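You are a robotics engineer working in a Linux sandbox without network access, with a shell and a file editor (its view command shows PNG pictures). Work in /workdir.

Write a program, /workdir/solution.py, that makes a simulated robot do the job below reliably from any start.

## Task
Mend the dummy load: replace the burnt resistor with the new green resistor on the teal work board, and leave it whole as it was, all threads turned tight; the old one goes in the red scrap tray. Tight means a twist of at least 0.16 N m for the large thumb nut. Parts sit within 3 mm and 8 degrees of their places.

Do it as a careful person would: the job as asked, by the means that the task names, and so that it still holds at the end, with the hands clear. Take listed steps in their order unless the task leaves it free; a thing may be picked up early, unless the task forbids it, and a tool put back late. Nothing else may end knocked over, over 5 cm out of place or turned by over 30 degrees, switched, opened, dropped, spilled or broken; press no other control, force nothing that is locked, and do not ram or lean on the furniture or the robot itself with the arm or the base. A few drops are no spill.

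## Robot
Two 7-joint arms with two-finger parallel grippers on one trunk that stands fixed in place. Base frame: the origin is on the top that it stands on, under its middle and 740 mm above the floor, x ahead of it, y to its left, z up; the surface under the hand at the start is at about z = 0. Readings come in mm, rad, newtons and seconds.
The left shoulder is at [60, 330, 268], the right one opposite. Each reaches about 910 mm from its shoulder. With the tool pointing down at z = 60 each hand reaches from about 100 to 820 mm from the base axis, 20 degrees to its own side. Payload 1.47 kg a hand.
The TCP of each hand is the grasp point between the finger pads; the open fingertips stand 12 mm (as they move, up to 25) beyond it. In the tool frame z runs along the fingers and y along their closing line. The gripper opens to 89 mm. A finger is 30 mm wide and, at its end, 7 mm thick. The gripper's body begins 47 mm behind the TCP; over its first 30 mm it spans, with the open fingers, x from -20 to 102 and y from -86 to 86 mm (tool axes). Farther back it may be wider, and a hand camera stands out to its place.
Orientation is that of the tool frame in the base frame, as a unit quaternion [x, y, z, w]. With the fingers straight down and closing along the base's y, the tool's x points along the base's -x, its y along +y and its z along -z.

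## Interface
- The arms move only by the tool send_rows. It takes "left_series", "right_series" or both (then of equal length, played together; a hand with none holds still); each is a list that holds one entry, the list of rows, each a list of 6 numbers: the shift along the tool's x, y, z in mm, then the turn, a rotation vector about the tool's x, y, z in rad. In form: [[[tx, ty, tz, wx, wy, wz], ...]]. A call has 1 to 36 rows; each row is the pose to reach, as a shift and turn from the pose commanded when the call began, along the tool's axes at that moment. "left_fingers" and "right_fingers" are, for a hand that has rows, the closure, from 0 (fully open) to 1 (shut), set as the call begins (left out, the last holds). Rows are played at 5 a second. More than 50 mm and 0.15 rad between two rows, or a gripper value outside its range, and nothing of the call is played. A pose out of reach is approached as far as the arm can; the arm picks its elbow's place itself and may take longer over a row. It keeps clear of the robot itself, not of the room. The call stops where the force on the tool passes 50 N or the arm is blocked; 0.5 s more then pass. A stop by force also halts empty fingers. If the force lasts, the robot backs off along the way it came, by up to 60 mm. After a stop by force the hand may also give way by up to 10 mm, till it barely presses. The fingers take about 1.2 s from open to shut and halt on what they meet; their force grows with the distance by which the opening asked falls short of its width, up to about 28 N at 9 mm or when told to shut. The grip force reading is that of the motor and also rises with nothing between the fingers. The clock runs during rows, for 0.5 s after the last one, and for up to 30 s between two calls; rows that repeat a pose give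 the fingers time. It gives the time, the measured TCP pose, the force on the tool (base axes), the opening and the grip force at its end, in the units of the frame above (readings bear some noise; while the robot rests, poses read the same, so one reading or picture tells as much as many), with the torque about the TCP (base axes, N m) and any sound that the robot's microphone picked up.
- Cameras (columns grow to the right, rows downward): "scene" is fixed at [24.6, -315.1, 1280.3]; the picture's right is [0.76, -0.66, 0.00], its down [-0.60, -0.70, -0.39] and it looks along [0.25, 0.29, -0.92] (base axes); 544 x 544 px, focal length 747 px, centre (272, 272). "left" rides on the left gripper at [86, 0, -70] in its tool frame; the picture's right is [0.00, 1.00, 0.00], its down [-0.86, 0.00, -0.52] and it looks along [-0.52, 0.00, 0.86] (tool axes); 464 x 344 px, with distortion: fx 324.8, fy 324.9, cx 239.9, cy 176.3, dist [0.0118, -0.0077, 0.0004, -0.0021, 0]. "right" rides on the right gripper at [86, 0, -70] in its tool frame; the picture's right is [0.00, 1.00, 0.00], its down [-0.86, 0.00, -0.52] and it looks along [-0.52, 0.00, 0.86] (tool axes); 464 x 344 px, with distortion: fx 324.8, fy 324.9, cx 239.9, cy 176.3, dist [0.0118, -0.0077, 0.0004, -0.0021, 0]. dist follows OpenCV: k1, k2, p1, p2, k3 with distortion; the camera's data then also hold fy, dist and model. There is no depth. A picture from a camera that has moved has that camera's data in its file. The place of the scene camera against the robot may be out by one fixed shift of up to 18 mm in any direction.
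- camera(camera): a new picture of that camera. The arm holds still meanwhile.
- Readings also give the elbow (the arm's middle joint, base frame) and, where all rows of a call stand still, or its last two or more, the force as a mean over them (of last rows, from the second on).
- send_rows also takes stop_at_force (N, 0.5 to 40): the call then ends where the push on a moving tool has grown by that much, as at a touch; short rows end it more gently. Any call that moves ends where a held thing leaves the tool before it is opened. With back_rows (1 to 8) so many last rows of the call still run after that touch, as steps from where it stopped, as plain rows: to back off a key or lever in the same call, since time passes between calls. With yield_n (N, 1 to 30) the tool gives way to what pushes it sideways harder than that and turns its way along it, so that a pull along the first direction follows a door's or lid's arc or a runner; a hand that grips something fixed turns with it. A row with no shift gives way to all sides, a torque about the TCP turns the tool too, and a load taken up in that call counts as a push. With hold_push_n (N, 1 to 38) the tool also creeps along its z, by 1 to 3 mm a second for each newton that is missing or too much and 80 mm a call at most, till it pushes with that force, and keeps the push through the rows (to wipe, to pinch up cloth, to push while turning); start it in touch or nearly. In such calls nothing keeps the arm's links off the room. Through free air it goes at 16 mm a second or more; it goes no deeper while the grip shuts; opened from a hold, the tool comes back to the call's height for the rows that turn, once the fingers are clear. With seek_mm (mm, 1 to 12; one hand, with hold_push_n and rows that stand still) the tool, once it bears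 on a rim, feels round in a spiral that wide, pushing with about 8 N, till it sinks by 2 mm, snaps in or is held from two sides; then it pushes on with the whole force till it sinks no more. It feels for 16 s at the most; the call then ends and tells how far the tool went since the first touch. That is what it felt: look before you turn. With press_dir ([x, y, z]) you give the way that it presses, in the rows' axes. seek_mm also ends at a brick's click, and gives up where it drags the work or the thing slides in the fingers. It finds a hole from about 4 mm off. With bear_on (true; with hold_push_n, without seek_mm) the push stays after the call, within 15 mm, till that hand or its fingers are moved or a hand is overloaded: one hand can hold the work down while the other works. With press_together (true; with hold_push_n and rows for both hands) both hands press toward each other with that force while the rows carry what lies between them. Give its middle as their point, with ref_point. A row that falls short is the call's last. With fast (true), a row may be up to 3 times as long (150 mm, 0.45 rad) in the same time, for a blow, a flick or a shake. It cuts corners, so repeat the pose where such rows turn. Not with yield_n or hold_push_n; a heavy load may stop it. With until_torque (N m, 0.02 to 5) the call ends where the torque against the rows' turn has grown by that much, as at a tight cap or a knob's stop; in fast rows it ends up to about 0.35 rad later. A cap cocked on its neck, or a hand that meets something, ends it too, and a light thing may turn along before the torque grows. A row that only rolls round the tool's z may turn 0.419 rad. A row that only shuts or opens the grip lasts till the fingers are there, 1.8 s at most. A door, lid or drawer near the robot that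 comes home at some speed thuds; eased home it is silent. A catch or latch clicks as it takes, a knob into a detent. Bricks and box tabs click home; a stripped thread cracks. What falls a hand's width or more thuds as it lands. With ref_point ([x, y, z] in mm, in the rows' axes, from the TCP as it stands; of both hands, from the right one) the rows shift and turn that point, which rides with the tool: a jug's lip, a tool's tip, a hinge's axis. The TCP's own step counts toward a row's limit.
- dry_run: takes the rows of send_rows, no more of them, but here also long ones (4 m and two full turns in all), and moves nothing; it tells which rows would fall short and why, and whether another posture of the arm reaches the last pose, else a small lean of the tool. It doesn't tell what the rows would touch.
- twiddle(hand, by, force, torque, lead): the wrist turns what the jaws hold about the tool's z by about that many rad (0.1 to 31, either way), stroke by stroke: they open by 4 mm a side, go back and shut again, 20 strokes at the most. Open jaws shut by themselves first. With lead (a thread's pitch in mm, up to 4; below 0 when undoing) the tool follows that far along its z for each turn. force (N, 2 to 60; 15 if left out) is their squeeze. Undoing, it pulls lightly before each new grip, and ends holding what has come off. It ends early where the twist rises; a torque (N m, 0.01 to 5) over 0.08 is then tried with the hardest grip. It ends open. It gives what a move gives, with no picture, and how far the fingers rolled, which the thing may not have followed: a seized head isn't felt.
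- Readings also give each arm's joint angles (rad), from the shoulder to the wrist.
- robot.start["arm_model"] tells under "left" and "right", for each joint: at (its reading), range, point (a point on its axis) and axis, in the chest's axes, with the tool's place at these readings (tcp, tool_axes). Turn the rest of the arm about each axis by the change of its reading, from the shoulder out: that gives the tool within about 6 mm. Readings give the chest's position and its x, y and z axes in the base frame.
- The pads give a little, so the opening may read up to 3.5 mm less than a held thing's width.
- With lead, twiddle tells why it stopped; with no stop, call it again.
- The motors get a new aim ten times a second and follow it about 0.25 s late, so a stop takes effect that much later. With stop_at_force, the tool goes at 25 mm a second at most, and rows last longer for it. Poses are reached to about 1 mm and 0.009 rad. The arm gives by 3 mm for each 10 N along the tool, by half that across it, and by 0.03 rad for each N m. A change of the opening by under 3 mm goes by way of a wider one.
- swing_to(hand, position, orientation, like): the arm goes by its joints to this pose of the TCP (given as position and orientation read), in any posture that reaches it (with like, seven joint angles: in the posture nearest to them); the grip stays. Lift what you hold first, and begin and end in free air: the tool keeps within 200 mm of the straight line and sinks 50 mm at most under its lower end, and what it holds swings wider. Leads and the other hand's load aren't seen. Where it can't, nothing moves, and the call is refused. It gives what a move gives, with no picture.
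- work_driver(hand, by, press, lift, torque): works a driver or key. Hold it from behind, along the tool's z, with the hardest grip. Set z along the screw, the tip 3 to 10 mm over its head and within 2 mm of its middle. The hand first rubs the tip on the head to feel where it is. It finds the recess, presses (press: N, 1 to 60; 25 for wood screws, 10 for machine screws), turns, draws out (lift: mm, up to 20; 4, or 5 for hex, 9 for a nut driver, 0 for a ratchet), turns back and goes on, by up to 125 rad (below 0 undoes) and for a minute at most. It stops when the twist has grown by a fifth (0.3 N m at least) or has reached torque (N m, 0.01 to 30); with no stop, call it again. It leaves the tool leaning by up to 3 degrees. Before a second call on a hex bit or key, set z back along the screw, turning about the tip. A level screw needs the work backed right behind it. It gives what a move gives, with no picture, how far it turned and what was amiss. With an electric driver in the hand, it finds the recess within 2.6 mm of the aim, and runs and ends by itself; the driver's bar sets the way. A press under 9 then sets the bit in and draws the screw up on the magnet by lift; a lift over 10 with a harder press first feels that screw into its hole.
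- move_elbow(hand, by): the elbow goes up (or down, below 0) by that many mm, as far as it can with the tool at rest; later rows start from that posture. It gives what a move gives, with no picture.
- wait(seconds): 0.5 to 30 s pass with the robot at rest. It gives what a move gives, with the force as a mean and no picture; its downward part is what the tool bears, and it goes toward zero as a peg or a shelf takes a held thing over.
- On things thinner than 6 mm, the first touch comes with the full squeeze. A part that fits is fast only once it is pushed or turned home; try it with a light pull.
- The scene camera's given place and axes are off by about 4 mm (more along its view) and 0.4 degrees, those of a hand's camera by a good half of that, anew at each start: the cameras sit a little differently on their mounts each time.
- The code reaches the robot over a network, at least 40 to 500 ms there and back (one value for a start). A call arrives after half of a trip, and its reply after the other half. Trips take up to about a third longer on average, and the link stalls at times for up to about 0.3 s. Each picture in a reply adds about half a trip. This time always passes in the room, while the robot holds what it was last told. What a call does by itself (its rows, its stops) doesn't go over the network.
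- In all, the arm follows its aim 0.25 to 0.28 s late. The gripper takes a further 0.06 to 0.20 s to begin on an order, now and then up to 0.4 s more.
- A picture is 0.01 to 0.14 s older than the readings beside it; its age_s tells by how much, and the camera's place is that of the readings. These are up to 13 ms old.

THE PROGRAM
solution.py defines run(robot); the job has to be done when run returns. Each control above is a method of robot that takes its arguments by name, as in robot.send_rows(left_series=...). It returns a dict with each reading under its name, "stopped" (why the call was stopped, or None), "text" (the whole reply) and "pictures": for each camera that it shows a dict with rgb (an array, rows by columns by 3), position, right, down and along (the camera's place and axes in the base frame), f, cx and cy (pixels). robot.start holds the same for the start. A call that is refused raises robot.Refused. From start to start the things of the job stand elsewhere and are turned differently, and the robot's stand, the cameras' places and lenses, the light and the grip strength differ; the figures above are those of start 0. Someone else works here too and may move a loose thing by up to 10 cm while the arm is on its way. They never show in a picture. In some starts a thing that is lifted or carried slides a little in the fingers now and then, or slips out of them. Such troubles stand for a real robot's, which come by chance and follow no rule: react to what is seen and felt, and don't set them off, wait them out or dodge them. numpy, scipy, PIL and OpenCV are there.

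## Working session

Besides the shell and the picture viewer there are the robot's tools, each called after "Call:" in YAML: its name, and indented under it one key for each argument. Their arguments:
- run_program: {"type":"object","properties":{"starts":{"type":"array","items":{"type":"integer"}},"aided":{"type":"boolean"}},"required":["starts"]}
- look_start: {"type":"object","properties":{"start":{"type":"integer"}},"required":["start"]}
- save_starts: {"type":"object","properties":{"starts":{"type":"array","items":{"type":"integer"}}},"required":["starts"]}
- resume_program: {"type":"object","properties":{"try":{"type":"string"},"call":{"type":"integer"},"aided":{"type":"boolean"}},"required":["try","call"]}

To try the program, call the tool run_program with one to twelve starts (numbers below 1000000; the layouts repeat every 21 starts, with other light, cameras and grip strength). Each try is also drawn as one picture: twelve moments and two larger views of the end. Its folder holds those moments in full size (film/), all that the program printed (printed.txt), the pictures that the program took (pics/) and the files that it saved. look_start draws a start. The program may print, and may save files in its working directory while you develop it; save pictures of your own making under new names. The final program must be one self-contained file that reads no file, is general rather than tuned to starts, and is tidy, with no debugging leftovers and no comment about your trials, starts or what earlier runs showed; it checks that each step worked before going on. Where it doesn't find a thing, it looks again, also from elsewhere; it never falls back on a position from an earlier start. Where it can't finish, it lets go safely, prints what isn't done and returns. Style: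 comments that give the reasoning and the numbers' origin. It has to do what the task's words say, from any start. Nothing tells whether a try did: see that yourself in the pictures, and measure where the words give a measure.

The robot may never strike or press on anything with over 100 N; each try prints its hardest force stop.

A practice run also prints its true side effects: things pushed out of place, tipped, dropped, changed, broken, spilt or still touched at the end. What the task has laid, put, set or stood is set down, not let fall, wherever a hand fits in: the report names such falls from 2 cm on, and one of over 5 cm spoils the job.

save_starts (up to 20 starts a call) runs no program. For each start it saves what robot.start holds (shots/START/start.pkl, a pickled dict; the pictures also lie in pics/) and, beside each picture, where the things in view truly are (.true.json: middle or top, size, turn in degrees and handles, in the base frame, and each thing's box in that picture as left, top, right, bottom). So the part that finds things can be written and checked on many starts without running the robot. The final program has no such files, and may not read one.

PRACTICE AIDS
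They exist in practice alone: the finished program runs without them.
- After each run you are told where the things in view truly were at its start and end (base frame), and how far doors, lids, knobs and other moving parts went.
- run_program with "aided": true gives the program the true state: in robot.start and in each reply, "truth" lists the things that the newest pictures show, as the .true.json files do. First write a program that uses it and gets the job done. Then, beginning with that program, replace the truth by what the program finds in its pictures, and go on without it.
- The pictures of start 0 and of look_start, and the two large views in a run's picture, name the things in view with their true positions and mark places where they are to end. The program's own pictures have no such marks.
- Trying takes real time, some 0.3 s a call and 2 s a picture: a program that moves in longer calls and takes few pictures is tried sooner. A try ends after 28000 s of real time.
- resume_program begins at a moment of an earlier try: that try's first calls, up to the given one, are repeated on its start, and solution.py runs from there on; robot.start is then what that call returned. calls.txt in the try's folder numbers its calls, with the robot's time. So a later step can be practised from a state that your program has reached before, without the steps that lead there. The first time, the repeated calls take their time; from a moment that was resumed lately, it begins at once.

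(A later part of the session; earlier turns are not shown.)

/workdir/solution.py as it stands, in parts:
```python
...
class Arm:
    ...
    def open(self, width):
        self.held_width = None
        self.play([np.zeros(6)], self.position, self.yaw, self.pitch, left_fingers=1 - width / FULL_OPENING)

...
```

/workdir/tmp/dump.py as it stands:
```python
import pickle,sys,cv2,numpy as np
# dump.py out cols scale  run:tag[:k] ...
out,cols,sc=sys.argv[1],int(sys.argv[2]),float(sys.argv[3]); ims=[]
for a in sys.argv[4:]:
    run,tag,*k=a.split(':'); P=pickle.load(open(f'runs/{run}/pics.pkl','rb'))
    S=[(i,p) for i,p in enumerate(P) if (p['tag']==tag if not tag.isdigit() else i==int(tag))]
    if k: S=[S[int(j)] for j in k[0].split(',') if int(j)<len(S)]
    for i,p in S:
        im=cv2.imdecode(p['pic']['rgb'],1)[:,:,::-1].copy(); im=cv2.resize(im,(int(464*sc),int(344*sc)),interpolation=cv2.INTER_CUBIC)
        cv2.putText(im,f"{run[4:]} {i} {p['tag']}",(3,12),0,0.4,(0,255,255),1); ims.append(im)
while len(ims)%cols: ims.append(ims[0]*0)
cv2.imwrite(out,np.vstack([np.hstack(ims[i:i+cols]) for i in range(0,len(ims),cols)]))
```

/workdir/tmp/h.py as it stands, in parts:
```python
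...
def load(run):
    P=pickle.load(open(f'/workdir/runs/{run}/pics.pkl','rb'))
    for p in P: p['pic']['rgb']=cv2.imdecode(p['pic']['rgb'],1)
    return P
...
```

Call:
run_program:
  starts: [10,22,23,24,25,26,27,28,30,32,33,37]
  aided: true

```text
start 10: the program ran to its end; ended at 741 s after 400 calls; force stops 0; side effects: none; picture: runs/011_start10/film.png
truly, at the start (base frame, mm): green resistor middle [224.0, 97.0, 41.0], turned 153.0 degrees; vented cover middle [314.0, 36.0, 68.0], turned -90.0 degrees; large thumb nut middle [314.0, 79.0, 110.0], turned -90.0 degrees; large thumb nut middle [314.0, -7.0, 110.0], turned -90.0 degrees; red scrap tray top [223.0, -205.0, 13.0], turned 166.0 degrees; red scrap tray middle [223.0, -205.0, 22.0], turned -14.0 degrees; dummy load base middle [314.0, 28.0, 64.0], turned -90.0 degrees; dummy load leaflet middle [608.0, 31.0, 133.0], turned -92.0 degrees; teal work board middle [324.0, 36.0, 12.0], turned -90.0 degrees; green t-shirt middle [279.0, -418.0, 42.0], its own corners (two of the hem, then the upper outer ends) [[243.0, -297.0, 2.0], [145.0, -451.0, 11.0], [215.0, -476.0, 11.0], [293.0, -364.0, 1.0]], the middle of its top edge [227.0, -523.0, 8.0], 12% lying open; folded blue t-shirt middle [532.0, 487.0, 29.0], turned -89.0 degrees; orange t-shirt middle [228.0, 498.0, 51.0], its own corners (two of the hem, then the upper outer ends) [[229.0, 584.0, 1.0], [200.0, 546.0, 2.0], [137.0, 420.0, 1.0], [157.0, 564.0, 1.0]], the middle of its top edge [191.0, 444.0, 77.0], 11% lying open; folded blue t-shirt middle [538.0, 494.0, 10.0], turned -91.0 degrees
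truly, at the end (base frame, mm): vented cover middle [314.0, 36.0, 68.0], turned -90.0 degrees; large thumb nut middle [314.0, 79.0, 110.0], turned -33.0 degrees; large thumb nut middle [314.0, -7.0, 110.0], turned -116.0 degrees; burnt resistor middle [222.0, -205.0, 45.0], turned -14.0 degrees; red scrap tray top [223.0, -205.0, 13.0], turned 166.0 degrees; dummy load base middle [314.0, 28.0, 64.0], turned -90.0 degrees; teal work board middle [324.0, 36.0, 12.0], turned -90.0 degrees; red scrap tray middle [223.0, -205.0, 22.0], turned -14.0 degrees; dummy load leaflet middle [608.0, 31.0, 133.0], turned -92.0 degrees
The dummy load is mended, and the burnt resistor is in the scrap tray.
wall 847 sim 741 pics 64

start 22: the program ran to its end; ended at 734 s after 393 calls; force stops 0; side effects: none; picture: runs/011_start22/film.png
truly, at the start (base frame, mm): green resistor middle [223.0, -65.0, 41.0], turned -83.0 degrees; vented cover middle [364.0, 36.0, 68.0], turned -90.0 degrees; large thumb nut middle [364.0, 79.0, 110.0], turned -90.0 degrees; large thumb nut middle [364.0, -7.0, 110.0], turned -90.0 degrees; red scrap tray top [397.0, -171.0, 13.0], turned -20.0 degrees; dummy load base middle [364.0, 28.0, 64.0], turned -90.0 degrees; teal work board middle [374.0, 36.0, 12.0], turned -90.0 degrees; dummy load leaflet middle [664.0, 28.0, 133.0], turned -91.0 degrees; red scrap tray middle [397.0, -171.0, 22.0], turned 160.0 degrees; orange t-shirt middle [278.0, 498.0, 51.0], its own corners (two of the hem, then the upper outer ends) [[279.0, 584.0, 1.0], [250.0, 546.0, 2.0], [187.0, 420.0, 1.0], [208.0, 564.0, 1.0]], the middle of its top edge [241.0, 444.0, 77.0], 11% lying open; folded blue t-shirt middle [583.0, 487.0,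 29.0], turned -89.0 degrees; green t-shirt middle [328.0, -418.0, 42.0], its own corners (two of the hem, then the upper outer ends) [[292.0, -297.0, 2.0], [195.0, -451.0, 11.0], [265.0, -476.0, 11.0], [342.0, -365.0, 1.0]], the middle of its top edge [277.0, -523.0, 8.0], 12% lying open; folded blue t-shirt middle [588.0, 493.0, 10.0], turned -91.0 degrees
truly, at the end (base frame, mm): vented cover middle [364.0, 36.0, 68.0], turned -90.0 degrees; large thumb nut middle [364.0, 79.0, 110.0], turned -124.0 degrees; large thumb nut middle [364.0, -7.0, 110.0], turned -138.0 degrees; burnt resistor middle [398.0, -171.0, 45.0], turned -20.0 degrees; red scrap tray top [397.0, -171.0, 13.0], turned -20.0 degrees; dummy load base middle [364.0, 28.0, 64.0], turned -90.0 degrees; teal work board middle [374.0, 36.0, 12.0], turned -90.0 degrees; red scrap tray middle [397.0, -171.0, 22.0], turned 160.0 degrees; dummy load leaflet middle [664.0, 28.0, 133.0], turned -91.0 degrees
The first nut: it slipped out of the fingers. Trying again.
The dummy load is mended, and the burnt resistor is in the scrap tray.
wall 812 sim 734 pics 61

start 23: the program ran to its end; ended at 742 s after 389 calls; force stops 0; side effects: none; picture: runs/011_start23/film.png
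truly, at the start (base frame, mm): green resistor middle [271.0, 153.0, 41.0], turned -107.0 degrees; vented cover middle [364.0, 136.0, 68.0], turned -90.0 degrees; large thumb nut middle [364.0, 179.0, 110.0], turned -90.0 degrees; large thumb nut middle [364.0, 93.0, 110.0], turned -90.0 degrees; red scrap tray top [397.0, -49.0, 13.0], turned 100.0 degrees; red scrap tray middle [397.0, -49.0, 22.0], turned -80.0 degrees; dummy load base middle [364.0, 128.0, 64.0], turned -90.0 degrees; teal work board middle [374.0, 136.0, 12.0], turned -90.0 degrees; dummy load leaflet middle [652.0, 113.0, 133.0], turned -90.0 degrees; green t-shirt middle [329.0, -318.0, 42.0], its own corners (two of the hem, then the upper outer ends) [[293.0, -197.0, 2.0], [195.0, -351.0, 11.0], [265.0, -376.0, 11.0], [343.0, -264.0, 1.0]], the middle of its top edge [277.0, -423.0, 8.0], 12% lying open; orange t-shirt middle [278.0, 598.0, 51.0], its own corners (two of the hem, then the upper outer ends) [[279.0, 684.0, 1.0], [250.0, 646.0, 2.0], [187.0, 520.0, 1.0], [207.0, 664.0, 1.0]], the middle of its top edge [241.0, 544.0, 77.0], 11% lying open
truly, at the end (base frame, mm): vented cover middle [363.0, 136.0, 68.0], turned -90.0 degrees; large thumb nut middle [363.0, 179.0, 110.0], turned 145.0 degrees; large thumb nut middle [363.0, 93.0, 110.0], turned -101.0 degrees; burnt resistor middle [396.0, -48.0, 45.0], turned -81.0 degrees; red scrap tray top [397.0, -49.0, 13.0], turned 100.0 degrees; dummy load base middle [363.0, 128.0, 64.0], turned -90.0 degrees; teal work board middle [374.0, 136.0, 12.0], turned -90.0 degrees; red scrap tray middle [397.0, -49.0, 22.0], turned -80.0 degrees; dummy load leaflet middle [652.0, 113.0, 133.0], turned -90.0 degrees
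The dummy load is mended, and the burnt resistor is in the scrap tray.
wall 840 sim 742 pics 60

start 24: the program ran to its end; ended at 742 s after 397 calls; force stops 0; side effects: none; picture: runs/011_start24/film.png
truly, at the start (base frame, mm): green resistor middle [404.0, 270.0, 41.0], turned -74.0 degrees; vented cover middle [364.0, 136.0, 68.0], turned -90.0 degrees; large thumb nut middle [364.0, 179.0, 110.0], turned -90.0 degrees; large thumb nut middle [364.0, 93.0, 110.0], turned -90.0 degrees; red scrap tray top [401.0, -61.0, 13.0], turned -33.0 degrees; folded blue t-shirt middle [582.0, 587.0, 29.0], turned -89.0 degrees; red scrap tray middle [401.0, -61.0, 22.0], turned 147.0 degrees; orange t-shirt middle [278.0, 598.0, 51.0], its own corners (two of the hem, then the upper outer ends) [[279.0, 684.0, 1.0], [250.0, 646.0, 2.0], [187.0, 520.0, 1.0], [207.0, 664.0, 1.0]], the middle of its top edge [241.0, 544.0, 77.0], 11% lying open; folded blue t-shirt middle [588.0, 594.0, 10.0], turned -91.0 degrees; dummy load base middle [364.0, 128.0, 64.0], turned -90.0 degrees; teal work board middle [374.0, 136.0, 12.0], turned -90.0 degrees; dummy load leaflet middle [654.0, 119.0, 133.0], turned -92.0 degrees; green t-shirt middle [329.0, -318.0, 42.0], its own corners (two of the hem, then the upper outer ends) [[293.0, -197.0, 2.0], [195.0, -351.0, 11.0], [265.0, -376.0, 11.0], [343.0, -264.0, 1.0]], the middle of its top edge [277.0, -423.0, 8.0], 12% lying open
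truly, at the end (base frame, mm): vented cover middle [363.0, 136.0, 68.0], turned -90.0 degrees; large thumb nut middle [363.0, 179.0, 110.0], turned 146.0 degrees; large thumb nut middle [364.0, 93.0, 110.0], turned 28.0 degrees; burnt resistor middle [401.0, -61.0, 45.0], turned -34.0 degrees; red scrap tray top [401.0, -61.0, 13.0], turned -33.0 degrees; dummy load base middle [364.0, 128.0, 64.0], turned -90.0 degrees; teal work board middle [374.0, 136.0, 12.0], turned -90.0 degrees; red scrap tray middle [401.0, -61.0, 22.0], turned 147.0 degrees; dummy load leaflet middle [654.0, 119.0, 133.0], turned -92.0 degrees
The cover: it sits askew in the fingers. Trying again.
The dummy load is mended, and the burnt resistor is in the scrap tray.
wall 880 sim 742 pics 63

start 25: the program ran to its end; ended at 782 s after 386 calls; force stops 0; side effects: none; picture: runs/011_start25/film.png
truly, at the start (base frame, mm): green resistor middle [263.0, 20.0, 41.0], turned 32.0 degrees; vented cover middle [364.0, 36.0, 68.0], turned -90.0 degrees; large thumb nut middle [364.0, 79.0, 110.0], turned -90.0 degrees; large thumb nut middle [364.0, -7.0, 110.0], turned -90.0 degrees; red scrap tray top [219.0, -124.0, 13.0], turned -1.0 degrees; dummy load base middle [364.0, 28.0, 64.0], turned -90.0 degrees; dummy load leaflet middle [655.0, 46.0, 133.0], turned -89.0 degrees; teal work board middle [374.0, 36.0, 12.0], turned -90.0 degrees; red scrap tray middle [219.0, -124.0, 22.0], turned 179.0 degrees; green t-shirt middle [329.0, -418.0, 42.0], its own corners (two of the hem, then the upper outer ends) [[293.0, -297.0, 2.0], [195.0, -451.0, 11.0], [265.0, -476.0, 11.0], [343.0, -364.0, 1.0]], the middle of its top edge [277.0, -523.0, 8.0],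 12% lying open; folded blue t-shirt middle [582.0, 487.0, 29.0], turned -89.0 degrees; orange t-shirt middle [278.0, 498.0, 51.0], its own corners (two of the hem, then the upper outer ends) [[279.0, 584.0, 1.0], [250.0, 546.0, 2.0], [187.0, 420.0, 1.0], [207.0, 564.0, 1.0]], the middle of its top edge [241.0, 444.0, 77.0], 11% lying open; folded blue t-shirt middle [588.0, 494.0, 10.0], turned -91.0 degrees
truly, at the end (base frame, mm): vented cover middle [364.0, 37.0, 68.0], turned -90.0 degrees; large thumb nut middle [364.0, 79.0, 110.0], turned -42.0 degrees; large thumb nut middle [364.0, -7.0, 110.0], turned -122.0 degrees; burnt resistor middle [219.0, -124.0, 45.0], turned 0.0 degrees; red scrap tray top [219.0, -124.0, 13.0], turned -1.0 degrees; dummy load base middle [364.0, 28.0, 64.0], turned -90.0 degrees; teal work board middle [374.0, 36.0, 12.0], turned -90.0 degrees; red scrap tray middle [219.0, -124.0, 22.0], turned 179.0 degrees; dummy load leaflet middle [655.0, 46.0, 133.0], turned -89.0 degrees
The dummy load is mended, and the burnt resistor is in the scrap tray.
wall 847 sim 782 pics 60

start 26: the program ran to its end; ended at 727 s after 384 calls; force stops 0; side effects: none; picture: runs/011_start26/film.png
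truly, at the start (base frame, mm): green resistor middle [236.0, -196.0, 41.0], turned 123.0 degrees; vented cover middle [364.0, 36.0, 68.0], turned -90.0 degrees; large thumb nut middle [364.0, 79.0, 110.0], turned -90.0 degrees; large thumb nut middle [364.0, -7.0, 110.0], turned -90.0 degrees; red scrap tray top [241.0, 8.0, 13.0], turned -161.0 degrees; dummy load base middle [364.0, 28.0, 64.0], turned -90.0 degrees; red scrap tray middle [241.0, 8.0, 22.0], turned 19.0 degrees; teal work board middle [374.0, 36.0, 12.0], turned -90.0 degrees; green t-shirt middle [329.0, -418.0, 42.0], its own corners (two of the hem, then the upper outer ends) [[293.0, -297.0, 2.0], [195.0, -451.0, 11.0], [265.0, -476.0, 11.0], [343.0, -364.0, 1.0]], the middle of its top edge [277.0, -523.0, 8.0], 12% lying open; dummy load leaflet middle [654.0, 77.0, 133.0], turned -88.0 degrees
truly, at the end (base frame, mm): vented cover middle [365.0, 36.0, 68.0], turned -90.0 degrees; large thumb nut middle [364.0, 79.0, 110.0], turned -53.0 degrees; large thumb nut middle [364.0, -7.0, 110.0], turned 57.0 degrees; burnt resistor middle [241.0, 8.0, 45.0], turned 19.0 degrees; red scrap tray top [241.0, 8.0, 13.0], turned -161.0 degrees; dummy load base middle [364.0, 28.0, 64.0], turned -90.0 degrees; teal work board middle [374.0, 36.0, 12.0], turned -90.0 degrees; red scrap tray middle [241.0, 8.0, 22.0], turned 19.0 degrees; dummy load leaflet middle [654.0, 77.0, 133.0], turned -88.0 degrees
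The dummy load is mended, and the burnt resistor is in the scrap tray.
wall 824 sim 727 pics 60

start 27: the program ran to its end; ended at 496 s after 257 calls; force stops 0; side effects: none; picture: runs/011_start27/film.png
truly, at the start (base frame, mm): green resistor middle [328.0, -224.0, 41.0], turned -135.0 degrees; vented cover middle [364.0, 36.0, 68.0], turned -90.0 degrees; large thumb nut middle [364.0, 79.0, 110.0], turned -90.0 degrees; large thumb nut middle [364.0, -7.0, 110.0], turned -90.0 degrees; red scrap tray top [439.0, -169.0, 13.0], turned 90.0 degrees; red scrap tray middle [439.0, -169.0, 22.0], turned -90.0 degrees; green t-shirt middle [329.0, -418.0, 42.0], its own corners (two of the hem, then the upper outer ends) [[293.0, -297.0, 2.0], [195.0, -451.0, 11.0], [265.0, -476.0, 11.0], [343.0, -364.0, 1.0]], the middle of its top edge [277.0, -523.0, 8.0], 12% lying open; dummy load base middle [364.0, 28.0, 64.0], turned -90.0 degrees; teal work board middle [374.0, 36.0, 12.0], turned -90.0 degrees; dummy load leaflet middle [663.0, 51.0, 133.0], turned -90.0 degrees
truly, at the end (base frame, mm): vented cover middle [364.0, 36.0, 68.0], turned -90.0 degrees; large thumb nut middle [364.0, -7.0, 110.0], turned -90.0 degrees; dummy load base middle [364.0, 28.0, 64.0], turned -90.0 degrees; teal work board middle [374.0, 36.0, 12.0], turned -90.0 degrees; dummy load leaflet middle [663.0, 51.0, 133.0], turned -90.0 degrees
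The first nut: it slipped out of the fingers. Trying again.
The first nut: the fingers could not get round it. Trying again.
The first nut: the fingers could not get round it. Trying again.
The first nut: the fingers could not get round it. Trying again.
The first nut: the fingers could not get round it. Trying again.
Stopped: the first nut did not get there in 5 tries. Not done: take off the first nut; take off the second nut; take off the cover; put the burnt resistor in the scrap tray; plug in the new resistor; put the cover back; screw on and tighten the first nut; screw on and tighten the second nut; check the finished work.
wall 407 sim 496 pics 62

start 28: the program ran to its end; ended at 754 s after 405 calls; force stops 0; side effects: none; picture: runs/011_start28/film.png
truly, at the start (base frame, mm): green resistor middle [447.0, -40.0, 41.0], turned -38.0 degrees; vented cover middle [364.0, -14.0, 68.0], turned -90.0 degrees; large thumb nut middle [364.0, 29.0, 110.0], turned -90.0 degrees; large thumb nut middle [364.0, -57.0, 110.0], turned -90.0 degrees; red scrap tray top [217.0, -215.0, 13.0], turned -120.0 degrees; red scrap tray middle [217.0, -215.0, 22.0], turned 60.0 degrees; dummy load base middle [364.0, -22.0, 64.0], turned -90.0 degrees; teal work board middle [374.0, -14.0, 12.0], turned -90.0 degrees; green t-shirt middle [329.0, -468.0, 42.0], its own corners (two of the hem, then the upper outer ends) [[293.0, -347.0, 2.0], [195.0, -501.0, 11.0], [265.0, -526.0, 11.0], [343.0, -414.0, 1.0]], the middle of its top edge [277.0, -573.0, 8.0], 12% lying open; dummy load leaflet middle [662.0, -4.0, 133.0], turned -91.0 degrees
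truly, at the end (base frame, mm): vented cover middle [364.0, -14.0, 68.0], turned -90.0 degrees; large thumb nut middle [364.0, 29.0, 110.0], turned -57.0 degrees; large thumb nut middle [364.0, -57.0, 110.0], turned -25.0 degrees; burnt resistor middle [217.0, -216.0, 45.0], turned -120.0 degrees; red scrap tray top [217.0, -215.0, 13.0], turned -120.0 degrees; dummy load base middle [364.0, -22.0, 64.0], turned -90.0 degrees; teal work board middle [374.0, -14.0, 12.0], turned -90.0 degrees; red scrap tray middle [217.0, -215.0, 22.0], turned 60.0 degrees; dummy load leaflet middle [662.0, -4.0, 133.0], turned -91.0 degrees
The dummy load is mended, and the burnt resistor is in the scrap tray.
wall 860 sim 754 pics 64

start 30: the program ran to its end; ended at 757 s after 389 calls; force stops 0; side effects: none; picture: runs/011_start30/film.png
truly, at the start (base frame, mm): green resistor middle [433.0, 95.0, 41.0], turned -176.0 degrees; vented cover middle [364.0, 36.0, 68.0], turned -90.0 degrees; large thumb nut middle [364.0, 79.0, 110.0], turned -90.0 degrees; large thumb nut middle [364.0, -7.0, 110.0], turned -90.0 degrees; red scrap tray top [229.0, -161.0, 13.0], turned 101.0 degrees; dummy load base middle [364.0, 28.0, 64.0], turned -90.0 degrees; red scrap tray middle [229.0, -161.0, 22.0], turned -79.0 degrees; teal work board middle [374.0, 36.0, 12.0], turned -90.0 degrees; green t-shirt middle [329.0, -418.0, 42.0], its own corners (two of the hem, then the upper outer ends) [[293.0, -297.0, 2.0], [195.0, -451.0, 11.0], [265.0, -476.0, 11.0], [343.0, -364.0, 1.0]], the middle of its top edge [277.0, -523.0, 8.0], 12% lying open; dummy load leaflet middle [666.0, 57.0, 133.0], turned -89.0 degrees; orange t-shirt middle [278.0, 498.0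, 51.0], its own corners (two of the hem, then the upper outer ends) [[279.0, 584.0, 1.0], [250.0, 546.0, 2.0], [187.0, 420.0, 1.0], [207.0, 564.0, 1.0]], the middle of its top edge [241.0, 444.0, 77.0], 11% lying open
truly, at the end (base frame, mm): vented cover middle [365.0, 36.0, 68.0], turned -90.0 degrees; large thumb nut middle [364.0, 79.0, 110.0], turned -49.0 degrees; large thumb nut middle [364.0, -7.0, 110.0], turned 57.0 degrees; burnt resistor middle [230.0, -162.0, 45.0], turned -79.0 degrees; red scrap tray top [229.0, -161.0, 13.0], turned 101.0 degrees; dummy load base middle [364.0, 28.0, 64.0], turned -90.0 degrees; teal work board middle [374.0, 36.0, 12.0], turned -90.0 degrees; red scrap tray middle [229.0, -161.0, 22.0], turned -79.0 degrees; dummy load leaflet middle [666.0, 57.0, 133.0], turned -89.0 degrees
The dummy load is mended, and the burnt resistor is in the scrap tray.
wall 918 sim 757 pics 61

start 32: the program ran to its end; ended at 696 s after 363 calls; force stops 0; side effects: none; picture: runs/011_start32/film.png
truly, at the start (base frame, mm): green resistor middle [351.0, 163.0, 41.0], turned 104.0 degrees; vented cover middle [314.0, 36.0, 68.0], turned -90.0 degrees; large thumb nut middle [314.0, 79.0, 110.0], turned -90.0 degrees; large thumb nut middle [314.0, -7.0, 110.0], turned -90.0 degrees; red scrap tray top [326.0, -180.0, 13.0], turned -157.0 degrees; red scrap tray middle [326.0, -180.0, 22.0], turned 23.0 degrees; dummy load leaflet middle [612.0, 74.0, 133.0], turned -90.0 degrees; dummy load base middle [314.0, 28.0, 64.0], turned -90.0 degrees; teal work board middle [324.0, 36.0, 12.0], turned -90.0 degrees; green t-shirt middle [279.0, -418.0, 42.0], its own corners (two of the hem, then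 the upper outer ends) [[243.0, -297.0, 2.0], [145.0, -451.0, 11.0], [215.0, -476.0, 11.0], [293.0, -364.0, 1.0]], the middle of its top edge [227.0, -523.0, 8.0], 12% lying open; folded blue t-shirt middle [532.0, 487.0, 29.0], turned -89.0 degrees; folded blue t-shirt middle [538.0, 494.0, 10.0], turned -91.0 degrees; orange t-shirt middle [228.0, 498.0, 51.0], its own corners (two of the hem, then the upper outer ends) [[229.0, 584.0, 1.0], [200.0, 546.0, 2.0], [137.0, 420.0, 1.0], [157.0, 564.0, 1.0]], the middle of its top edge [191.0, 444.0, 77.0], 11% lying open
truly, at the end (base frame, mm): green resistor middle [314.0, 98.0, 65.0], turned -90.0 degrees; green resistor middle [314.0, 60.0, 65.0], turned -90.0 degrees; green resistor middle [351.0, 163.0, 41.0], turned 104.0 degrees; green resistor middle [314.0, -26.0, 65.0], turned -90.0 degrees; vented cover middle [410.0, 210.0, 44.0], turned -90.0 degrees; large thumb nut middle [218.0, 30.0, 16.0], turned -111.0 degrees; large thumb nut middle [218.0, -42.0, 16.0], turned -88.0 degrees; burnt resistor middle [326.0, -181.0, 45.0], turned 23.0 degrees; red scrap tray top [326.0, -180.0, 13.0], turned -157.0 degrees; red scrap tray middle [326.0, -180.0, 22.0], turned 23.0 degrees; dummy load base middle [314.0, 28.0, 64.0], turned -90.0 degrees; green t-shirt middle [279.0, -418.0, 42.0], its own corners (two of the hem, then the upper outer ends) [[243.0, -297.0, 2.0], [145.0, -451.0, 11.0], [215.0, -476.0, 11.0], [293.0, -364.0, 1.0]], the middle of its top edge [227.0, -523.0, 8.0], 12% lying open; teal work board middle [324.0, 36.0, 12.0], turned -90.0 degrees
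The new resistor: the fingers could not get round it. Trying again.
Stopped: the new resistor is nowhere to be seen. Not done: plug in the new resistor; put the cover back; screw on and tighten the first nut; screw on and tighten the second nut; check the finished work.
wall 636 sim 696 pics 103

start 33: the program ran to its end; ended at 742 s after 399 calls; force stops 0; side effects: none; picture: runs/011_start33/film.png
truly, at the start (base frame, mm): green resistor middle [445.0, 147.0, 41.0], turned 67.0 degrees; vented cover middle [364.0, 136.0, 68.0], turned -90.0 degrees; large thumb nut middle [364.0, 179.0, 110.0], turned -90.0 degrees; large thumb nut middle [364.0, 93.0, 110.0], turned -90.0 degrees; red scrap tray top [439.0, -69.0, 13.0], turned 90.0 degrees; red scrap tray middle [439.0, -69.0, 22.0], turned -90.0 degrees; dummy load base middle [364.0, 128.0, 64.0], turned -90.0 degrees; dummy load leaflet middle [650.0, 157.0, 133.0], turned -89.0 degrees; teal work board middle [374.0, 136.0, 12.0], turned -90.0 degrees; green t-shirt middle [328.0, -318.0, 42.0], its own corners (two of the hem, then the upper outer ends) [[292.0, -197.0, 2.0], [195.0, -351.0, 11.0], [265.0, -376.0, 11.0], [342.0, -265.0, 1.0]], the middle of its top edge [277.0, -423.0, 8.0], 12% lying open
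truly, at the end (base frame, mm): vented cover middle [364.0, 135.0, 68.0], turned -90.0 degrees; large thumb nut middle [364.0, 179.0, 110.0], turned -123.0 degrees; large thumb nut middle [364.0, 93.0, 110.0], turned -135.0 degrees; burnt resistor middle [438.0, -71.0, 45.0], turned -90.0 degrees; red scrap tray top [439.0, -69.0, 13.0], turned 90.0 degrees; dummy load base middle [364.0, 128.0, 64.0], turned -90.0 degrees; teal work board middle [374.0, 136.0, 12.0], turned -90.0 degrees; red scrap tray middle [439.0, -69.0, 22.0], turned -90.0 degrees; dummy load leaflet middle [650.0, 157.0, 133.0], turned -89.0 degrees
The dummy load is mended, and the burnt resistor is in the scrap tray.
wall 861 sim 742 pics 65

start 37: the program ran to its end; ended at 812 s after 398 calls; force stops 0; side effects: none; picture: runs/011_start37/film.png
truly, at the start (base frame, mm): green resistor middle [305.0, -136.0, 41.0], turned -114.0 degrees; vented cover middle [364.0, 136.0, 68.0], turned -90.0 degrees; large thumb nut middle [364.0, 179.0, 110.0], turned -90.0 degrees; large thumb nut middle [364.0, 93.0, 110.0], turned -90.0 degrees; red scrap tray top [210.0, -13.0, 12.0], turned -81.0 degrees; dummy load base middle [364.0, 128.0, 64.0], turned -90.0 degrees; teal work board middle [374.0, 136.0, 12.0], turned -90.0 degrees; dummy load leaflet middle [667.0, 54.0, 133.0], turned -91.0 degrees; red scrap tray middle [209.0, -13.0, 21.0], turned 99.0 degrees; green t-shirt middle [328.0, -318.0, 42.0], its own corners (two of the hem, then the upper outer ends) [[292.0, -197.0, 2.0], [195.0, -351.0, 11.0], [265.0, -376.0, 11.0], [342.0, -265.0, 1.0]], the middle of its top edge [277.0, -423.0, 8.0], 12% lying open
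truly, at the end (base frame, mm): vented cover middle [363.0, 136.0, 68.0], turned -90.0 degrees; large thumb nut middle [363.0, 179.0, 110.0], turned -54.0 degrees; large thumb nut middle [364.0, 93.0, 110.0], turned -164.0 degrees; burnt resistor middle [198.0, -14.0, 43.0], turned -81.0 degrees; red scrap tray top [208.0, -13.0, 12.0], turned -82.0 degrees; dummy load base middle [364.0, 128.0, 64.0], turned -90.0 degrees; teal work board middle [374.0, 136.0, 12.0], turned -90.0 degrees; red scrap tray middle [207.0, -13.0, 21.0], turned 98.0 degrees; dummy load leaflet middle [667.0, 54.0, 133.0], turned -91.0 degrees
The second nut: it slipped out of the fingers. Trying again.
The dummy load is mended, and the burnt resistor is in the scrap tray.
wall 940 sim 812 pics 64
```

```bash
cd /workdir; n=$(grep -n "slipped" runs/011_start27/log.txt | head -1 | cut -d: -f1); sed -n "$((n-6)),$((n+42))p" runs/011_start27/log.txt | cut -c1-270
```

```text
== t146 pick_up first nut
  spot cover [371.2 216.6  79. ] 0
  spot first nut [267.2  32.6  18.4] -180
#70 t152.1 send_rows {} p [314.7  55.6 176.2] yaw -42 q7 -0.1 F [-0.6  0.6 -0.3] Tz 0.0 w 24.0 
#71 t156.9 send_rows {} p [267.4  33.1 176.5] yaw -180 q7 -2.3 F [ 0.3 -0.1  0.1] Tz 0.01 w 0.0 ['stopped in row 19 (left hand): the held thing left the tool; the commanded pose is now the measured one']
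#72 t158.7 wait {'seconds': 1.0} p [267.5  33.2 176.6] yaw -180 q7 -2.3 F [-0.2 -0.2  0.8] Tz 0.02 w 0.0 
  !! lay_down Setback('it slipped out of the fingers')
#73 t160.2 send_rows {} p [267.7  32.4 214. ] yaw -180 q7 -2.3 F [-0.1 -0.3 -0.1] Tz -0.02 w 0.0 
#74 t161.3 swing_to {'hand': 'left'} p [267.4  32.4 215. ] yaw -180 q7 -2.3 F [ 0.3  0.5 -0.1] Tz 0.0 w 0.0 
#75 t162.5 send_rows {} p [267.3  32.4 214.8] yaw -180 q7 -2.3 F [ 0.   0.  -0.8] Tz 0.04 w 0.0 
#76 t164.4 send_rows {'left_fingers': 0.47} p [267.3  32.4 214.8] yaw -180 q7 -2.3 F [-1.  -0.9 -0.7] Tz 0.0 w 47.3 
#77 t169.0 send_rows {} p [364.   78.5 215.2] yaw -40 q7 -0.1 F [ 0.4 -0.2  0.6] Tz 0.0 w 47.3 
PIC 11 pick_up>reach_for>find>confirm
  cand first nut [] 
#79 t171.7 send_rows {} p [363.7  34.9 214.9] yaw -0 q7 0.7 F [0.7 0.1 0.6] Tz 0.01 w 47.3 
PIC 12 pick_up>reach_for>find>find>confirm
  cand dummy load [('0.89/1.00', [363.8, 35.9, 103.0], [-0.0, 1.0, 0.0]), ('0.89/1.00', [363.8, 35.9, 103.0], [0.0, -1.0, 0.0]), ('0.58/0.29', [149.6, 212.3, 94.0], [0.97, 0.24, 0.0])] err [-0.2  7.9 39. ] tilt 0
#81 t174.1 send_rows {} p [325.4  79.1 225.2] yaw 0 q7 0.7 F [-0.2 -0.3 -0.4] Tz -0.01 w 47.3 
PIC 13 pick_up>reach_for>find>look_down
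  cand first nut [('0.66/0.37', [315.6, -16.2, 21.5], [-0.35, 0.94, 0.0]), ('0.59/0.31', [314.1, -23.5, 18.4], [0.0, 0.0, 1.0])] err [ 0.6  0.8 -0.9] tilt 47
#83 t177.7 send_rows {} p [315.6 -16.3 214.5] yaw -70 q7 -0.3 F [ 0.  -0.2 -0.4] Tz -0.01 w 47.3 
PIC 14 pick_up>reach_for>find>confirm
  cand first nut [('0.87/0.53', [313.6, -16.7, 18.4], [0.0, 0.0, 1.0]), ('0.72/0.33', [313.3, -17.1, 21.5], [-0.35, 0.94, 0.0])] err [-1.4  0.3 -4. ] tilt 47
#85 t180.7 send_rows {} p [314.  -17.5 215.5] yaw -20 q7 0.5 F [0.4 0.1 0. ] Tz 0.0 w 47.3 
#86 t187.3 send_rows {'stop_at_force': 6} p [314.6 -16.1  82.7] yaw -20 q7 0.7 F [-1.6 -1.2  0.1] Tz 0.01 w 47.3 ["stopped in row 4 (left hand): the force on the tool changed by as much as was asked; the commanded pose now lies on the row's line, as far along as the too
#87 t189.3 send_rows {} p [312.3 -14.3 215. ] yaw -20 q7 0.5 F [ 0.1  0.1 -0.8] Tz 0.02 w 47.3 
#88 t190.5 send_rows {} p [312.3 -14.4 214.8] yaw -20 q7 0.5 F [-0.8  0.  -0.3] Tz -0.02 w 47.3 
#89 t191.6 send_rows {'left_fingers': 0.47} p [312.3 -14.4 214.9] yaw -20 q7 0.5 F [ 0.2 -0.3 -0.3] Tz 0.03 w 47.3 
#90 t192.8 send_rows {} p [312.3 -14.4 214.9] yaw -20 q7 0.5 F [-0.3 -0.2 -0.2] Tz 0.01 w 47.3 
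PIC 15 pick_up>reach_for>find>confirm
  cand first nut [('0.86/0.54', [312.5, -16.5, 21.5], [-1.0, -0.03, 0.0]), ('0.59/0.40', [314.5, -16.7, 18.4], [0.0, 0.0, 1.0]), ('0.59/0.40', [314.5, -16.6, 18.4], [0.0, 0.0, 1.0])] err [-2.5  0.5 -0.9] tilt 47
#92 t195.1 send_rows {} p [312.2 -15.6 214.8] yaw 2 q7 0.9 F [ 0.5 -0.3  0. ] Tz 0.0 w 47.3 
#93 t201.9 send_rows {'stop_at_force': 6} p [311.4 -15.4  71.2] yaw 2 q7 1.1 F [ 0.3  0.3 -0.2] Tz 0.01 w 47.3 
PIC 16 pick_up>reach_for>stays
  cand first nut [('0.51/0.17', [313.0, -17.1, 21.5], [-1.0, -0.01, 0.0])] err [-2.  -0.1 -0.9] tilt 47
#95 t204.5 send_rows {} p [312.4 -15.4 214.5] yaw 2 q7 0.9 F [-0.4  0.3  0.7] Tz 0.0 w 47.3 
#96 t205.7 send_rows {} p [312.4 -15.5 214.3] yaw 2 q7 0.9 F [-0.2 -0.1 -0.2] Tz 0.01 w 47.3 
#97 t206.8 send_rows {'left_fingers': 0.47} p [312.4 -15.5 214.3] yaw 2 q7 0.9 F [ 1.   0.4 -0.3] Tz -0.01 w 47.3 
#98 t208.1 send_rows {} p [312.4 -15.5 214.3] yaw 2 q7 0.9 F [ 0.1 -0.3 -0.3] Tz 0.0 w 47.3 
PIC 17 pick_up>reach_for>find>confirm
  cand first nut [('0.69/0.46', [312.5, -17.0, 21.5], [-1.0, -0.1, 0.0]), ('0.68/0.46', [312.5, -17.0, 21.5], [-1.0, -0.09, 0.0])] err [-2.5 -0.  -0.9] tilt 47
#100 t210.3 send_rows {} p [363.6  37.  214.8] yaw 0 q7 0.7 F [0.  0.  0.7] Tz 0.0 w 47.3 
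PIC 18 pick_up>reach_for>find>find>confirm
  cand dummy load [('0.88/1.00', [364.0, 36.1, 103.0], [0.0, -1.0, 0.0]), ('0.83/0.76', [364.0, 41.8, 103.0], [-0.0, 1.0, 0.0]), ('0.57/0.24', [151.2, 214.0, 94.0], [0.97, 0.23, 0.0])] err [ 0.   8.1 39. ] tilt 0
#102 t212.9 send_rows {} p [275.6 -16.5 225.3] yaw 0 q7 1.3 F [-0.3  0.1 -0.8] Tz 0.02 w 47.3 
PIC 19 pick_up>reach_for>find>look_down
  cand first nut [('0.93/0.70', [313.6, -16.7, 18.4], [0.0, 0.0, 1.0]), ('0.66/0.41', [312.9, -16.5, 21.5], [-1.0, -0.01, 0.0])] err [-1.4  0.3 -4. ] tilt 47
#104 t215.6 send_rows {} p [313.8 -15.7 214.2] yaw -20 q7 0.5 F [-0.4 -0.3 -0.5] Tz 0.01 w 47.3 
PIC 20 pick_up>reach_for>find>confirm
```

```bash
cd /workdir; n=$(grep -n "put_in_tray burnt" runs/011_start32/log.txt | head -1 | cut -d: -f1); sed -n "$((n+4)),$((n+40))p" runs/011_start32/log.txt | cut -c1-270; grep -n "cand new" runs/011_start32/log.txt | head -4 | cut -c1-250
```

```text
#187 t414.0 send_rows {} p [314.8  35.2 215.4] yaw 0 q7 0.8 F [ 0.  -0.5 -0.2] Tz 0.02 w 41.0 
#188 t415.1 send_rows {'left_fingers': 0.54} p [314.8  35.2 215.4] yaw 0 q7 0.8 F [ 0.6 -0.2  0.1] Tz 0.01 w 41.0 
#189 t417.0 send_rows {} p [349.8 162.9 216. ] yaw 15 q7 0.7 F [ 0.7 -0.1 -1. ] Tz -0.03 w 41.0 
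PIC 28 pick_up>reach_for>find>confirm
  cand new resistor [] 
#191 t419.5 send_rows {} p [313.5  36.3 215.9] yaw -0 q7 0.8 F [-1.4  0.3 -0.4] Tz 0.0 w 41.0 
PIC 29 pick_up>reach_for>find>find>confirm
  cand dummy load [('0.71/0.81', [313.8, 35.7, 33.0], [-0.0, -1.0, 0.0]), ('0.71/0.80', [313.8, 35.7, 33.0], [0.0, 1.0, 0.0])] err [ -0.2   7.7 -31. ] tilt 0
#193 t422.4 send_rows {} p [314.2 162.3 224.2] yaw -0 q7 0.7 F [ 0.6 -0.3  0.9] Tz 0.01 w 41.0 
PIC 30 pick_up>reach_for>find>look_down
  cand new resistor [] 
#195 t424.8 send_rows {} p [274.2 190.1 345.7] yaw -0 q7 0.6 F [-0.2 -0.8  0.5] Tz 0.0 w 41.0 
PIC 31 pick_up>reach_for>find>look_down
  cand new resistor [] 
#197 t427.6 send_rows {} p [274.1  40.6 344.8] yaw -0 q7 0.9 F [-0.1  0.1 -0.2] Tz -0.03 w 41.0 
PIC 32 pick_up>reach_for>find>look_down
  cand new resistor [('0.50/0.70', [351.0, 162.6, 41.0], [0.0, 0.0, 1.0])] err [-0.  -0.4  0. ] tilt 0
#199 t430.6 send_rows {} p [351.5 162.8 215.6] yaw 15 q7 0.7 F [ 0.4 -0.3  1. ] Tz 0.04 w 41.0 
PIC 33 pick_up>reach_for>find>confirm
  cand new resistor [] 
#201 t434.0 send_rows {} p [ 273.8 -110.3  346.4] yaw 0 q7 1.3 F [-0.8  0.1 -0.2] Tz -0.01 w 41.0 
PIC 34 pick_up>reach_for>find>look_down
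  cand new resistor [('0.71/0.85', [350.8, 162.9, 41.0], [0.0, 0.0, 1.0]), ('0.52/0.31', [350.3, 162.8, 18.3], [0.18, 0.98, 0.0])] err [-0.2 -0.1  0. ] tilt 0
#203 t437.3 send_rows {} p [350.7 163.3 214.8] yaw 15 q7 0.7 F [-0.9  0.7 -0.1] Tz 0.02 w 41.0 
PIC 35 pick_up>reach_for>find>confirm
  cand new resistor [] 
#205 t440.8 send_rows {} p [350.  163.3 214.5] yaw 79 q7 1.7 F [-0.5  0.   0.4] Tz -0.02 w 41.0 
PIC 36 pick_up>reach_for>find>confirm
  cand new resistor [('0.56/0.75', [350.9, 163.4, 41.0], [0.0, 0.0, 1.0])] err [-0.1  0.4 -0. ] tilt 0
#207 t444.6 send_rows {} p [350.4 163.5 214.8] yaw 15 q7 0.7 F [-0.1  0.4 -1.3] Tz 0.03 w 41.0 
#208 t450.0 send_rows {'stop_at_force': 6} p [350.8 163.8 110. ] yaw 15 q7 0.7 F [-0.9 -0.1 -0.2] Tz -0.01 w 41.0 
PIC 37 pick_up>reach_for>stays
  cand new resistor [('0.48/0.75', [350.6, 162.9, 41.0], [0.0, 0.0, 1.0]), ('0.48/0.73', [350.6, 162.9, 41.0], [0.0, 0.0, 1.0])] err [-0.4 -0.1 -0. ] tilt 0
#210 t453.1 send_rows {'stop_at_force': 6} p [349.9 163.2  76.2] yaw 15 q7 0.7 F [-0.1 -0.1  0.5] Tz -0.01 w 41.0 
PIC 38 pick_up>reach_for>stays
  cand new resistor [('0.87/0.44', [312.5, 57.8, 65.0], [0.0, 0.0, 1.0]), ('0.82/0.29', [308.0, 54.0, 42.3], [0.6, 0.8, 0.0])] err [-1.5 -2.2  0. ] tilt 0
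#212 t455.8 send_rows {} p [350.5 162.8 214.7] yaw 15 q7 0.7 F [ 0.4 -0.1  0.7] Tz 0.0 w 41.0 
26:  cand new resistor [] 
27:  cand new resistor [('0.49/0.70', [351.1, 163.1, 41.0], [0.0, 0.0, 1.0])] err [0.1 0.1 0. ] tilt 0
28:  cand new resistor [('0.64/0.73', [351.1, 162.9, 41.0], [0.0, 0.0, 1.0])] err [ 0.1 -0.1  0. ] tilt 0
238:  cand new resistor [] 
```

```bash
cd /workdir; python tmp/dump.py tmp/m.png 3 1.2 011_start27:13 011_start27:14 011_start27:16 011_start32:28 011_start32:37 011_start32:38
```

```text
(no output)
```

View /workdir/tmp/m.png

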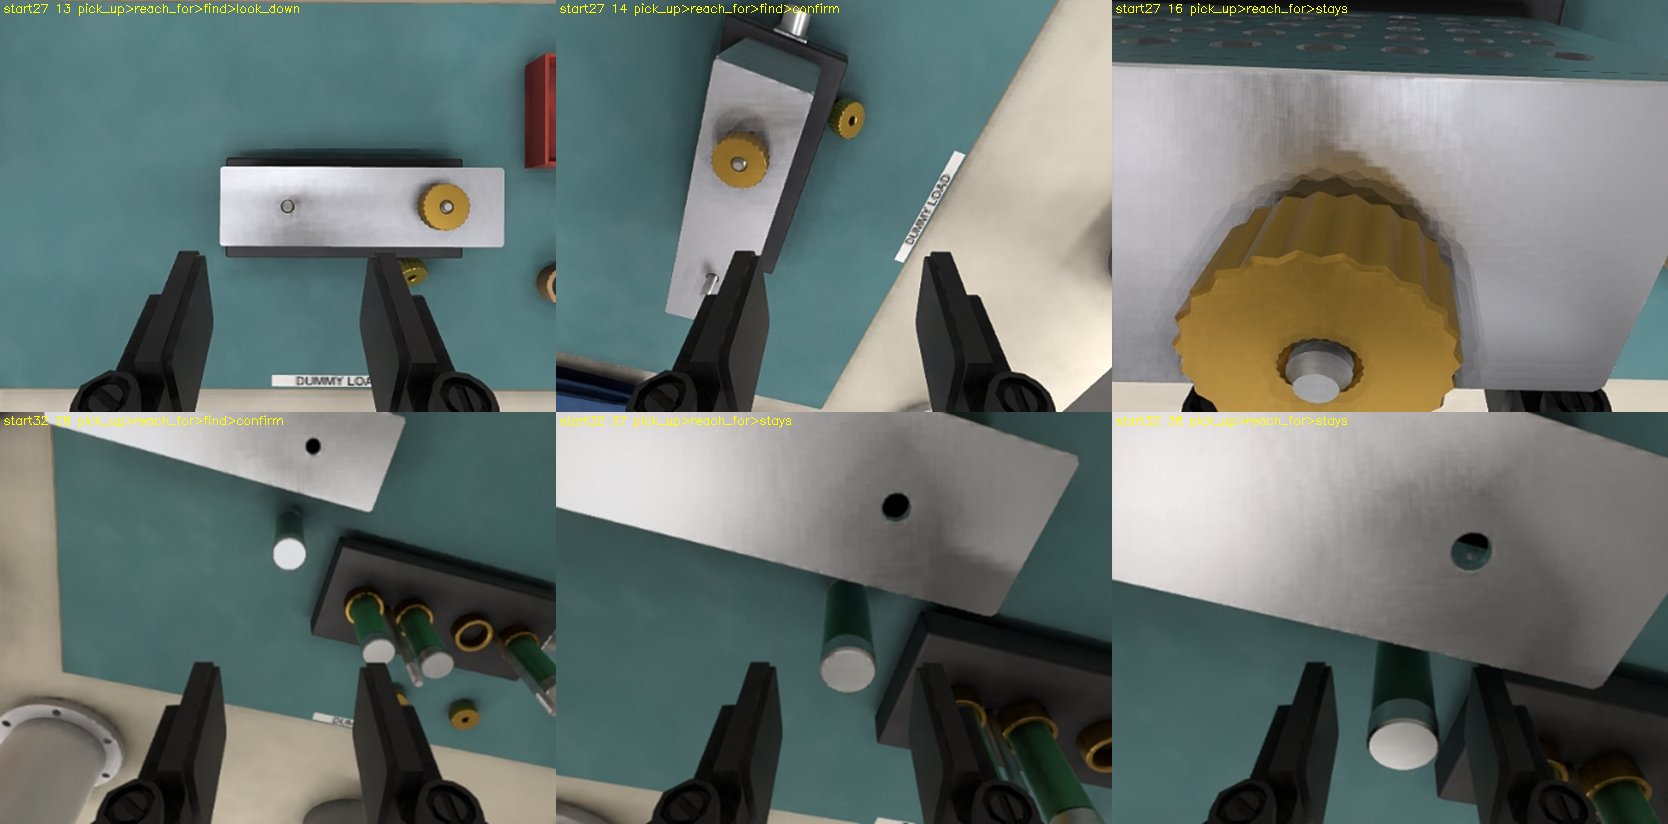

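```bash
cd /workdir; n=$(grep -n "askew" runs/011_start24/log.txt | head -1 | cut -d: -f1); sed -n "$((n-12)),$((n+1))p" runs/011_start24/log.txt | cut -c1-200; echo; n=$(grep -n "pick_up burnt" runs/011_start37/log.txt | head -1 | cut -d: -f1); sed -n "$((n+1)),$((n+19))p" runs/011_start37/log.txt | cut -c1-200;  for s in 22 37; do grep -B3 -A1 "left the tool" runs/011_start$s/log.txt | cut -c1-200; done; grep -h "grip " runs/011_start*/log.txt | wc -l
```

```text
  cand cover [('0.98/0.98', [340.1, 336.5, 79.0], [1.0, -0.0, 0.0]), ('0.95/0.62', [347.4, 336.5, 79.0], [-1.0, 0.0, 0.0])] err [ 0.1 -0.5  0. ] tilt 0
#221 t406.2 send_rows {'stop_at_force': 6} p [339.7 335.5  79.7] yaw -0 q7 0.0 F [ 0.  -1.1 -0.1] Tz -0.01 w 67.6 
PIC 36 pick_up>reach_for>stays
  cand cover [('0.98/0.93', [339.8, 336.8, 79.0], [1.0, -0.0, 0.0]), ('0.90/0.53', [367.6, 336.7, 79.0], [-1.0, 0.0, 0.0])] err [-0.2 -0.2  0. ] tilt 0
== t406 reach_for cover
#223 t408.3 send_rows {'left_fingers': 1.0} p [339.9 335.6  79.9] yaw -0 q7 0.0 F [0.4 0.4 1.1] Tz 0.02 w 46.2 
#224 t410.1 send_rows {'stop_at_force': 15} p [340.  335.7 104.9] yaw -0 q7 0.0 F [ 0.3  0.  -2.2] Tz 0.0 w 46.2 
#225 t412.0 send_rows {} p [340.8 337.8 212.9] yaw -0 q7 0.0 F [-0.1 -0.5 -1.3] Tz -0.04 w 46.2 
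#226 t413.0 send_rows {} p [341.  336.9 219.8] yaw -0 q7 0.0 F [ 0.  -0.6 -1.9] Tz 0.01 w 46.2 
== t413 pick_up cover
#227 t416.4 send_rows {} p [363.4 136.8 221. ] yaw -90 q7 -1.0 F [-1.  -0.5 -2.1] Tz 0.02 w 46.2 
PIC 37 put_cover_on>insert>measure_grip
  !! measure_grip Setback('it sits askew in the fingers')
  !! insert Setback('it sits askew in the fingers')

#175 t368.6 send_rows {} p [204.1 -14.5 215.4] yaw -82 q7 -0.6 F [ 0.1 -1.1 -1. ] Tz 0.01 w 19.3 
PIC 23 scrap_burnt>put_in_tray>find>confirm
  cand scrap tray [('0.93/0.61', [206.8, -12.9, 35.0], [0.17, -0.99, 0.0]), ('0.93/0.61', [206.8, -12.9, 35.0], [-0.17, 0.99, 0.0])] err [-1.2  0.1  1. ] tilt 10
#177 t370.2 send_rows {} p [206.9 -13.5 216.2] yaw -81 q7 -0.6 F [ 0.4  0.  -0.7] Tz 0.0 w 19.3 
#178 t374.9 send_rows {'stop_at_force': 4} p [206.4 -14.  124.7] yaw -81 q7 -0.6 F [ 0.3 -0.6 -0.3] Tz -0.01 w 19.3 
PIC 24 scrap_burnt>put_in_tray>stays
  cand scrap tray [('0.82/0.50', [207.2, -11.8, 35.0], [0.17, -0.99, 0.0]), ('0.78/0.43', [208.1, -17.0, 35.0], [-0.17, 0.99, 0.0])] err [-0.8  1.2  1. ] tilt 10
#180 t377.8 send_rows {'stop_at_force': 4} p [205.8 -12.9  88.2] yaw -81 q7 -0.5 F [ 0.1 -0.6 -0.8] Tz 0.0 w 19.3 
#181 t379.5 send_rows {'stop_at_force': 3} p [206.8 -13.9  82. ] yaw -81 q7 -0.5 F [0.2 0.2 2.1] Tz -0.03 w 19.3 ["stopped in row 5 (left hand): the force on the tool changed by as much as was asked; 
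#182 t380.9 send_rows {'left_fingers': 0.54} p [206.6 -13.9  82. ] yaw -81 q7 -0.5 F [-0.1  1.   0.9] Tz -0.02 w 41.4 
#183 t382.7 send_rows {} p [206.3 -13.3 214.2] yaw -81 q7 -0.6 F [-0.5  1.   0.5] Tz -0.02 w 41.4 
#184 t383.9 send_rows {} p [206.5 -12.3 214.5] yaw -81 q7 -0.6 F [ 0.2  0.8 -0.4] Tz 0.03 w 41.4 
PIC 25 scrap_burnt>put_in_tray>confirm_in_tray>find>confirm
  cand scrap tray [('0.87/0.55', [206.4, -12.2, 35.0], [-0.17, 0.99, 0.0]), ('0.87/0.55', [206.4, -12.2, 35.0], [0.17, -0.99, 0.0])] err [-1.6  0.8  1. ] tilt 10
#186 t387.2 send_rows {} p [206.5 -13.5 214.9] yaw -11 q7 0.4 F [0.6 0.1 0.1] Tz 0.01 w 41.4 
PIC 26 scrap_burnt>put_in_tray>confirm_in_tray>find>confirm
  cand burnt resistor [('0.47/0.53', [206.2, -13.7, 45.0], [0.0, 0.0, 1.0])] err [5.2 0.3 2. ] tilt 10
== t387 put_in_tray burnt resistor
#188 t389.9 send_rows {} p [362.2 135.8 214.6] yaw -0 q7 0.2 F [0.  0.4 0.4] Tz -0.06 w 41.4 
== t454 reach_for first nut
#251 t456.0 send_rows {'left_fingers': 1.0} p [266.9  30.9  36.6] yaw -179 q7 -2.1 F [-0.2  0.6  0.3] Tz 0.0 w 23.8 
#252 t457.8 send_rows {'stop_at_force': 15} p [267.1  31.3  61. ] yaw -179 q7 -2.2 F [ 0.3 -0.5  0. ] Tz 0.01 w 23.8 
#253 t459.7 send_rows {} p [266.1  30.1 178.4] yaw -179 q7 -2.2 F [-0.4 -0.7 -0.3] Tz 0.0 w 0.1 ['stopped in row 6 (left hand): the held thing left the tool; the commanded pose is now the measured one
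#254 t461.3 wait {'seconds': 1.0} p [266.   30.1 178.2] yaw -179 q7 -2.2 F [-0.4  0.2 -0.6] Tz -0.02 w 0.1 
== t641 reach_for second nut
#313 t643.3 send_rows {'left_fingers': 1.0} p [466.  -87.2  36.7] yaw -158 q7 -1.6 F [-0.3 -0.1  0. ] Tz 0.01 w 26.2 
#314 t645.3 send_rows {'stop_at_force': 15} p [467.2 -87.3  60.7] yaw -158 q7 -1.6 F [ 0.6  1.2 -1.1] Tz 0.01 w 26.2 
#315 t647.6 send_rows {} p [466.  -87.1 177.9] yaw -158 q7 -1.7 F [-0.3 -0.8  0.7] Tz 0.0 w 0.0 ['stopped in row 6 (left hand): the held thing left the tool; the commanded pose is now the measured one
#316 t649.3 wait {'seconds': 1.0} p [466.  -87.1 177.7] yaw -158 q7 -1.7 F [ 0.   0.8 -0.6] Tz 0.01 w 0.0 
112
```

```bash
cd /workdir; python - <<'E'
import pickle,numpy as np
np.set_printoptions(precision=1,suppress=True,linewidth=200)
s=pickle.load(open('shots/0/start.pkl','rb')); m=s['arm_model']['left']
for k in m: print(k,np.array(m[k]).round(2).tolist())
T=np.array(m['tool_axes']); 
for p,a in zip(m['point'],m['axis']): print(T@(np.array(p)-m['tcp']), T@np.array(a))
E
grep -rh "dry_run" runs/*/calls.txt | head -3; grep -l dry_run runs/*/solution.py | head
```

```text
at [1.06, -0.56, -0.4, 2.09, -0.21, 1.58, -2.43]
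range [[-3.05, 3.05], [-2.02, 2.06], [-3.05, 3.05], [-0.05, 3.16], [-3.05, 3.05], [-1.66, 3.11], [-3.05, 3.05]]
point [[60.0, 330.0, 0.0], [60.0, 330.0, 0.0], [-15.7, 465.9, 248.3], [22.2, 440.1, 274.0], [291.1, 228.4, 352.5], [291.1, 228.4, 352.5], [348.5, 178.6, 255.5]]
axis [[0.0, 0.0, -1.0], [0.87, 0.49, 0.0], [0.26, -0.46, -0.85], [0.64, 0.74, -0.21], [-0.76, 0.66, -0.01], [0.66, 0.76, 0.0], [0.0, -0.0, 1.0]]Traceback (most recent call last):
  File "<stdin>", line 4, in <module>
numpy._core._exceptions._UFuncOutputCastingError: Cannot cast ufunc 'multiply' output from dtype('float64') to dtype('bool') with casting rule 'same_kind'
```

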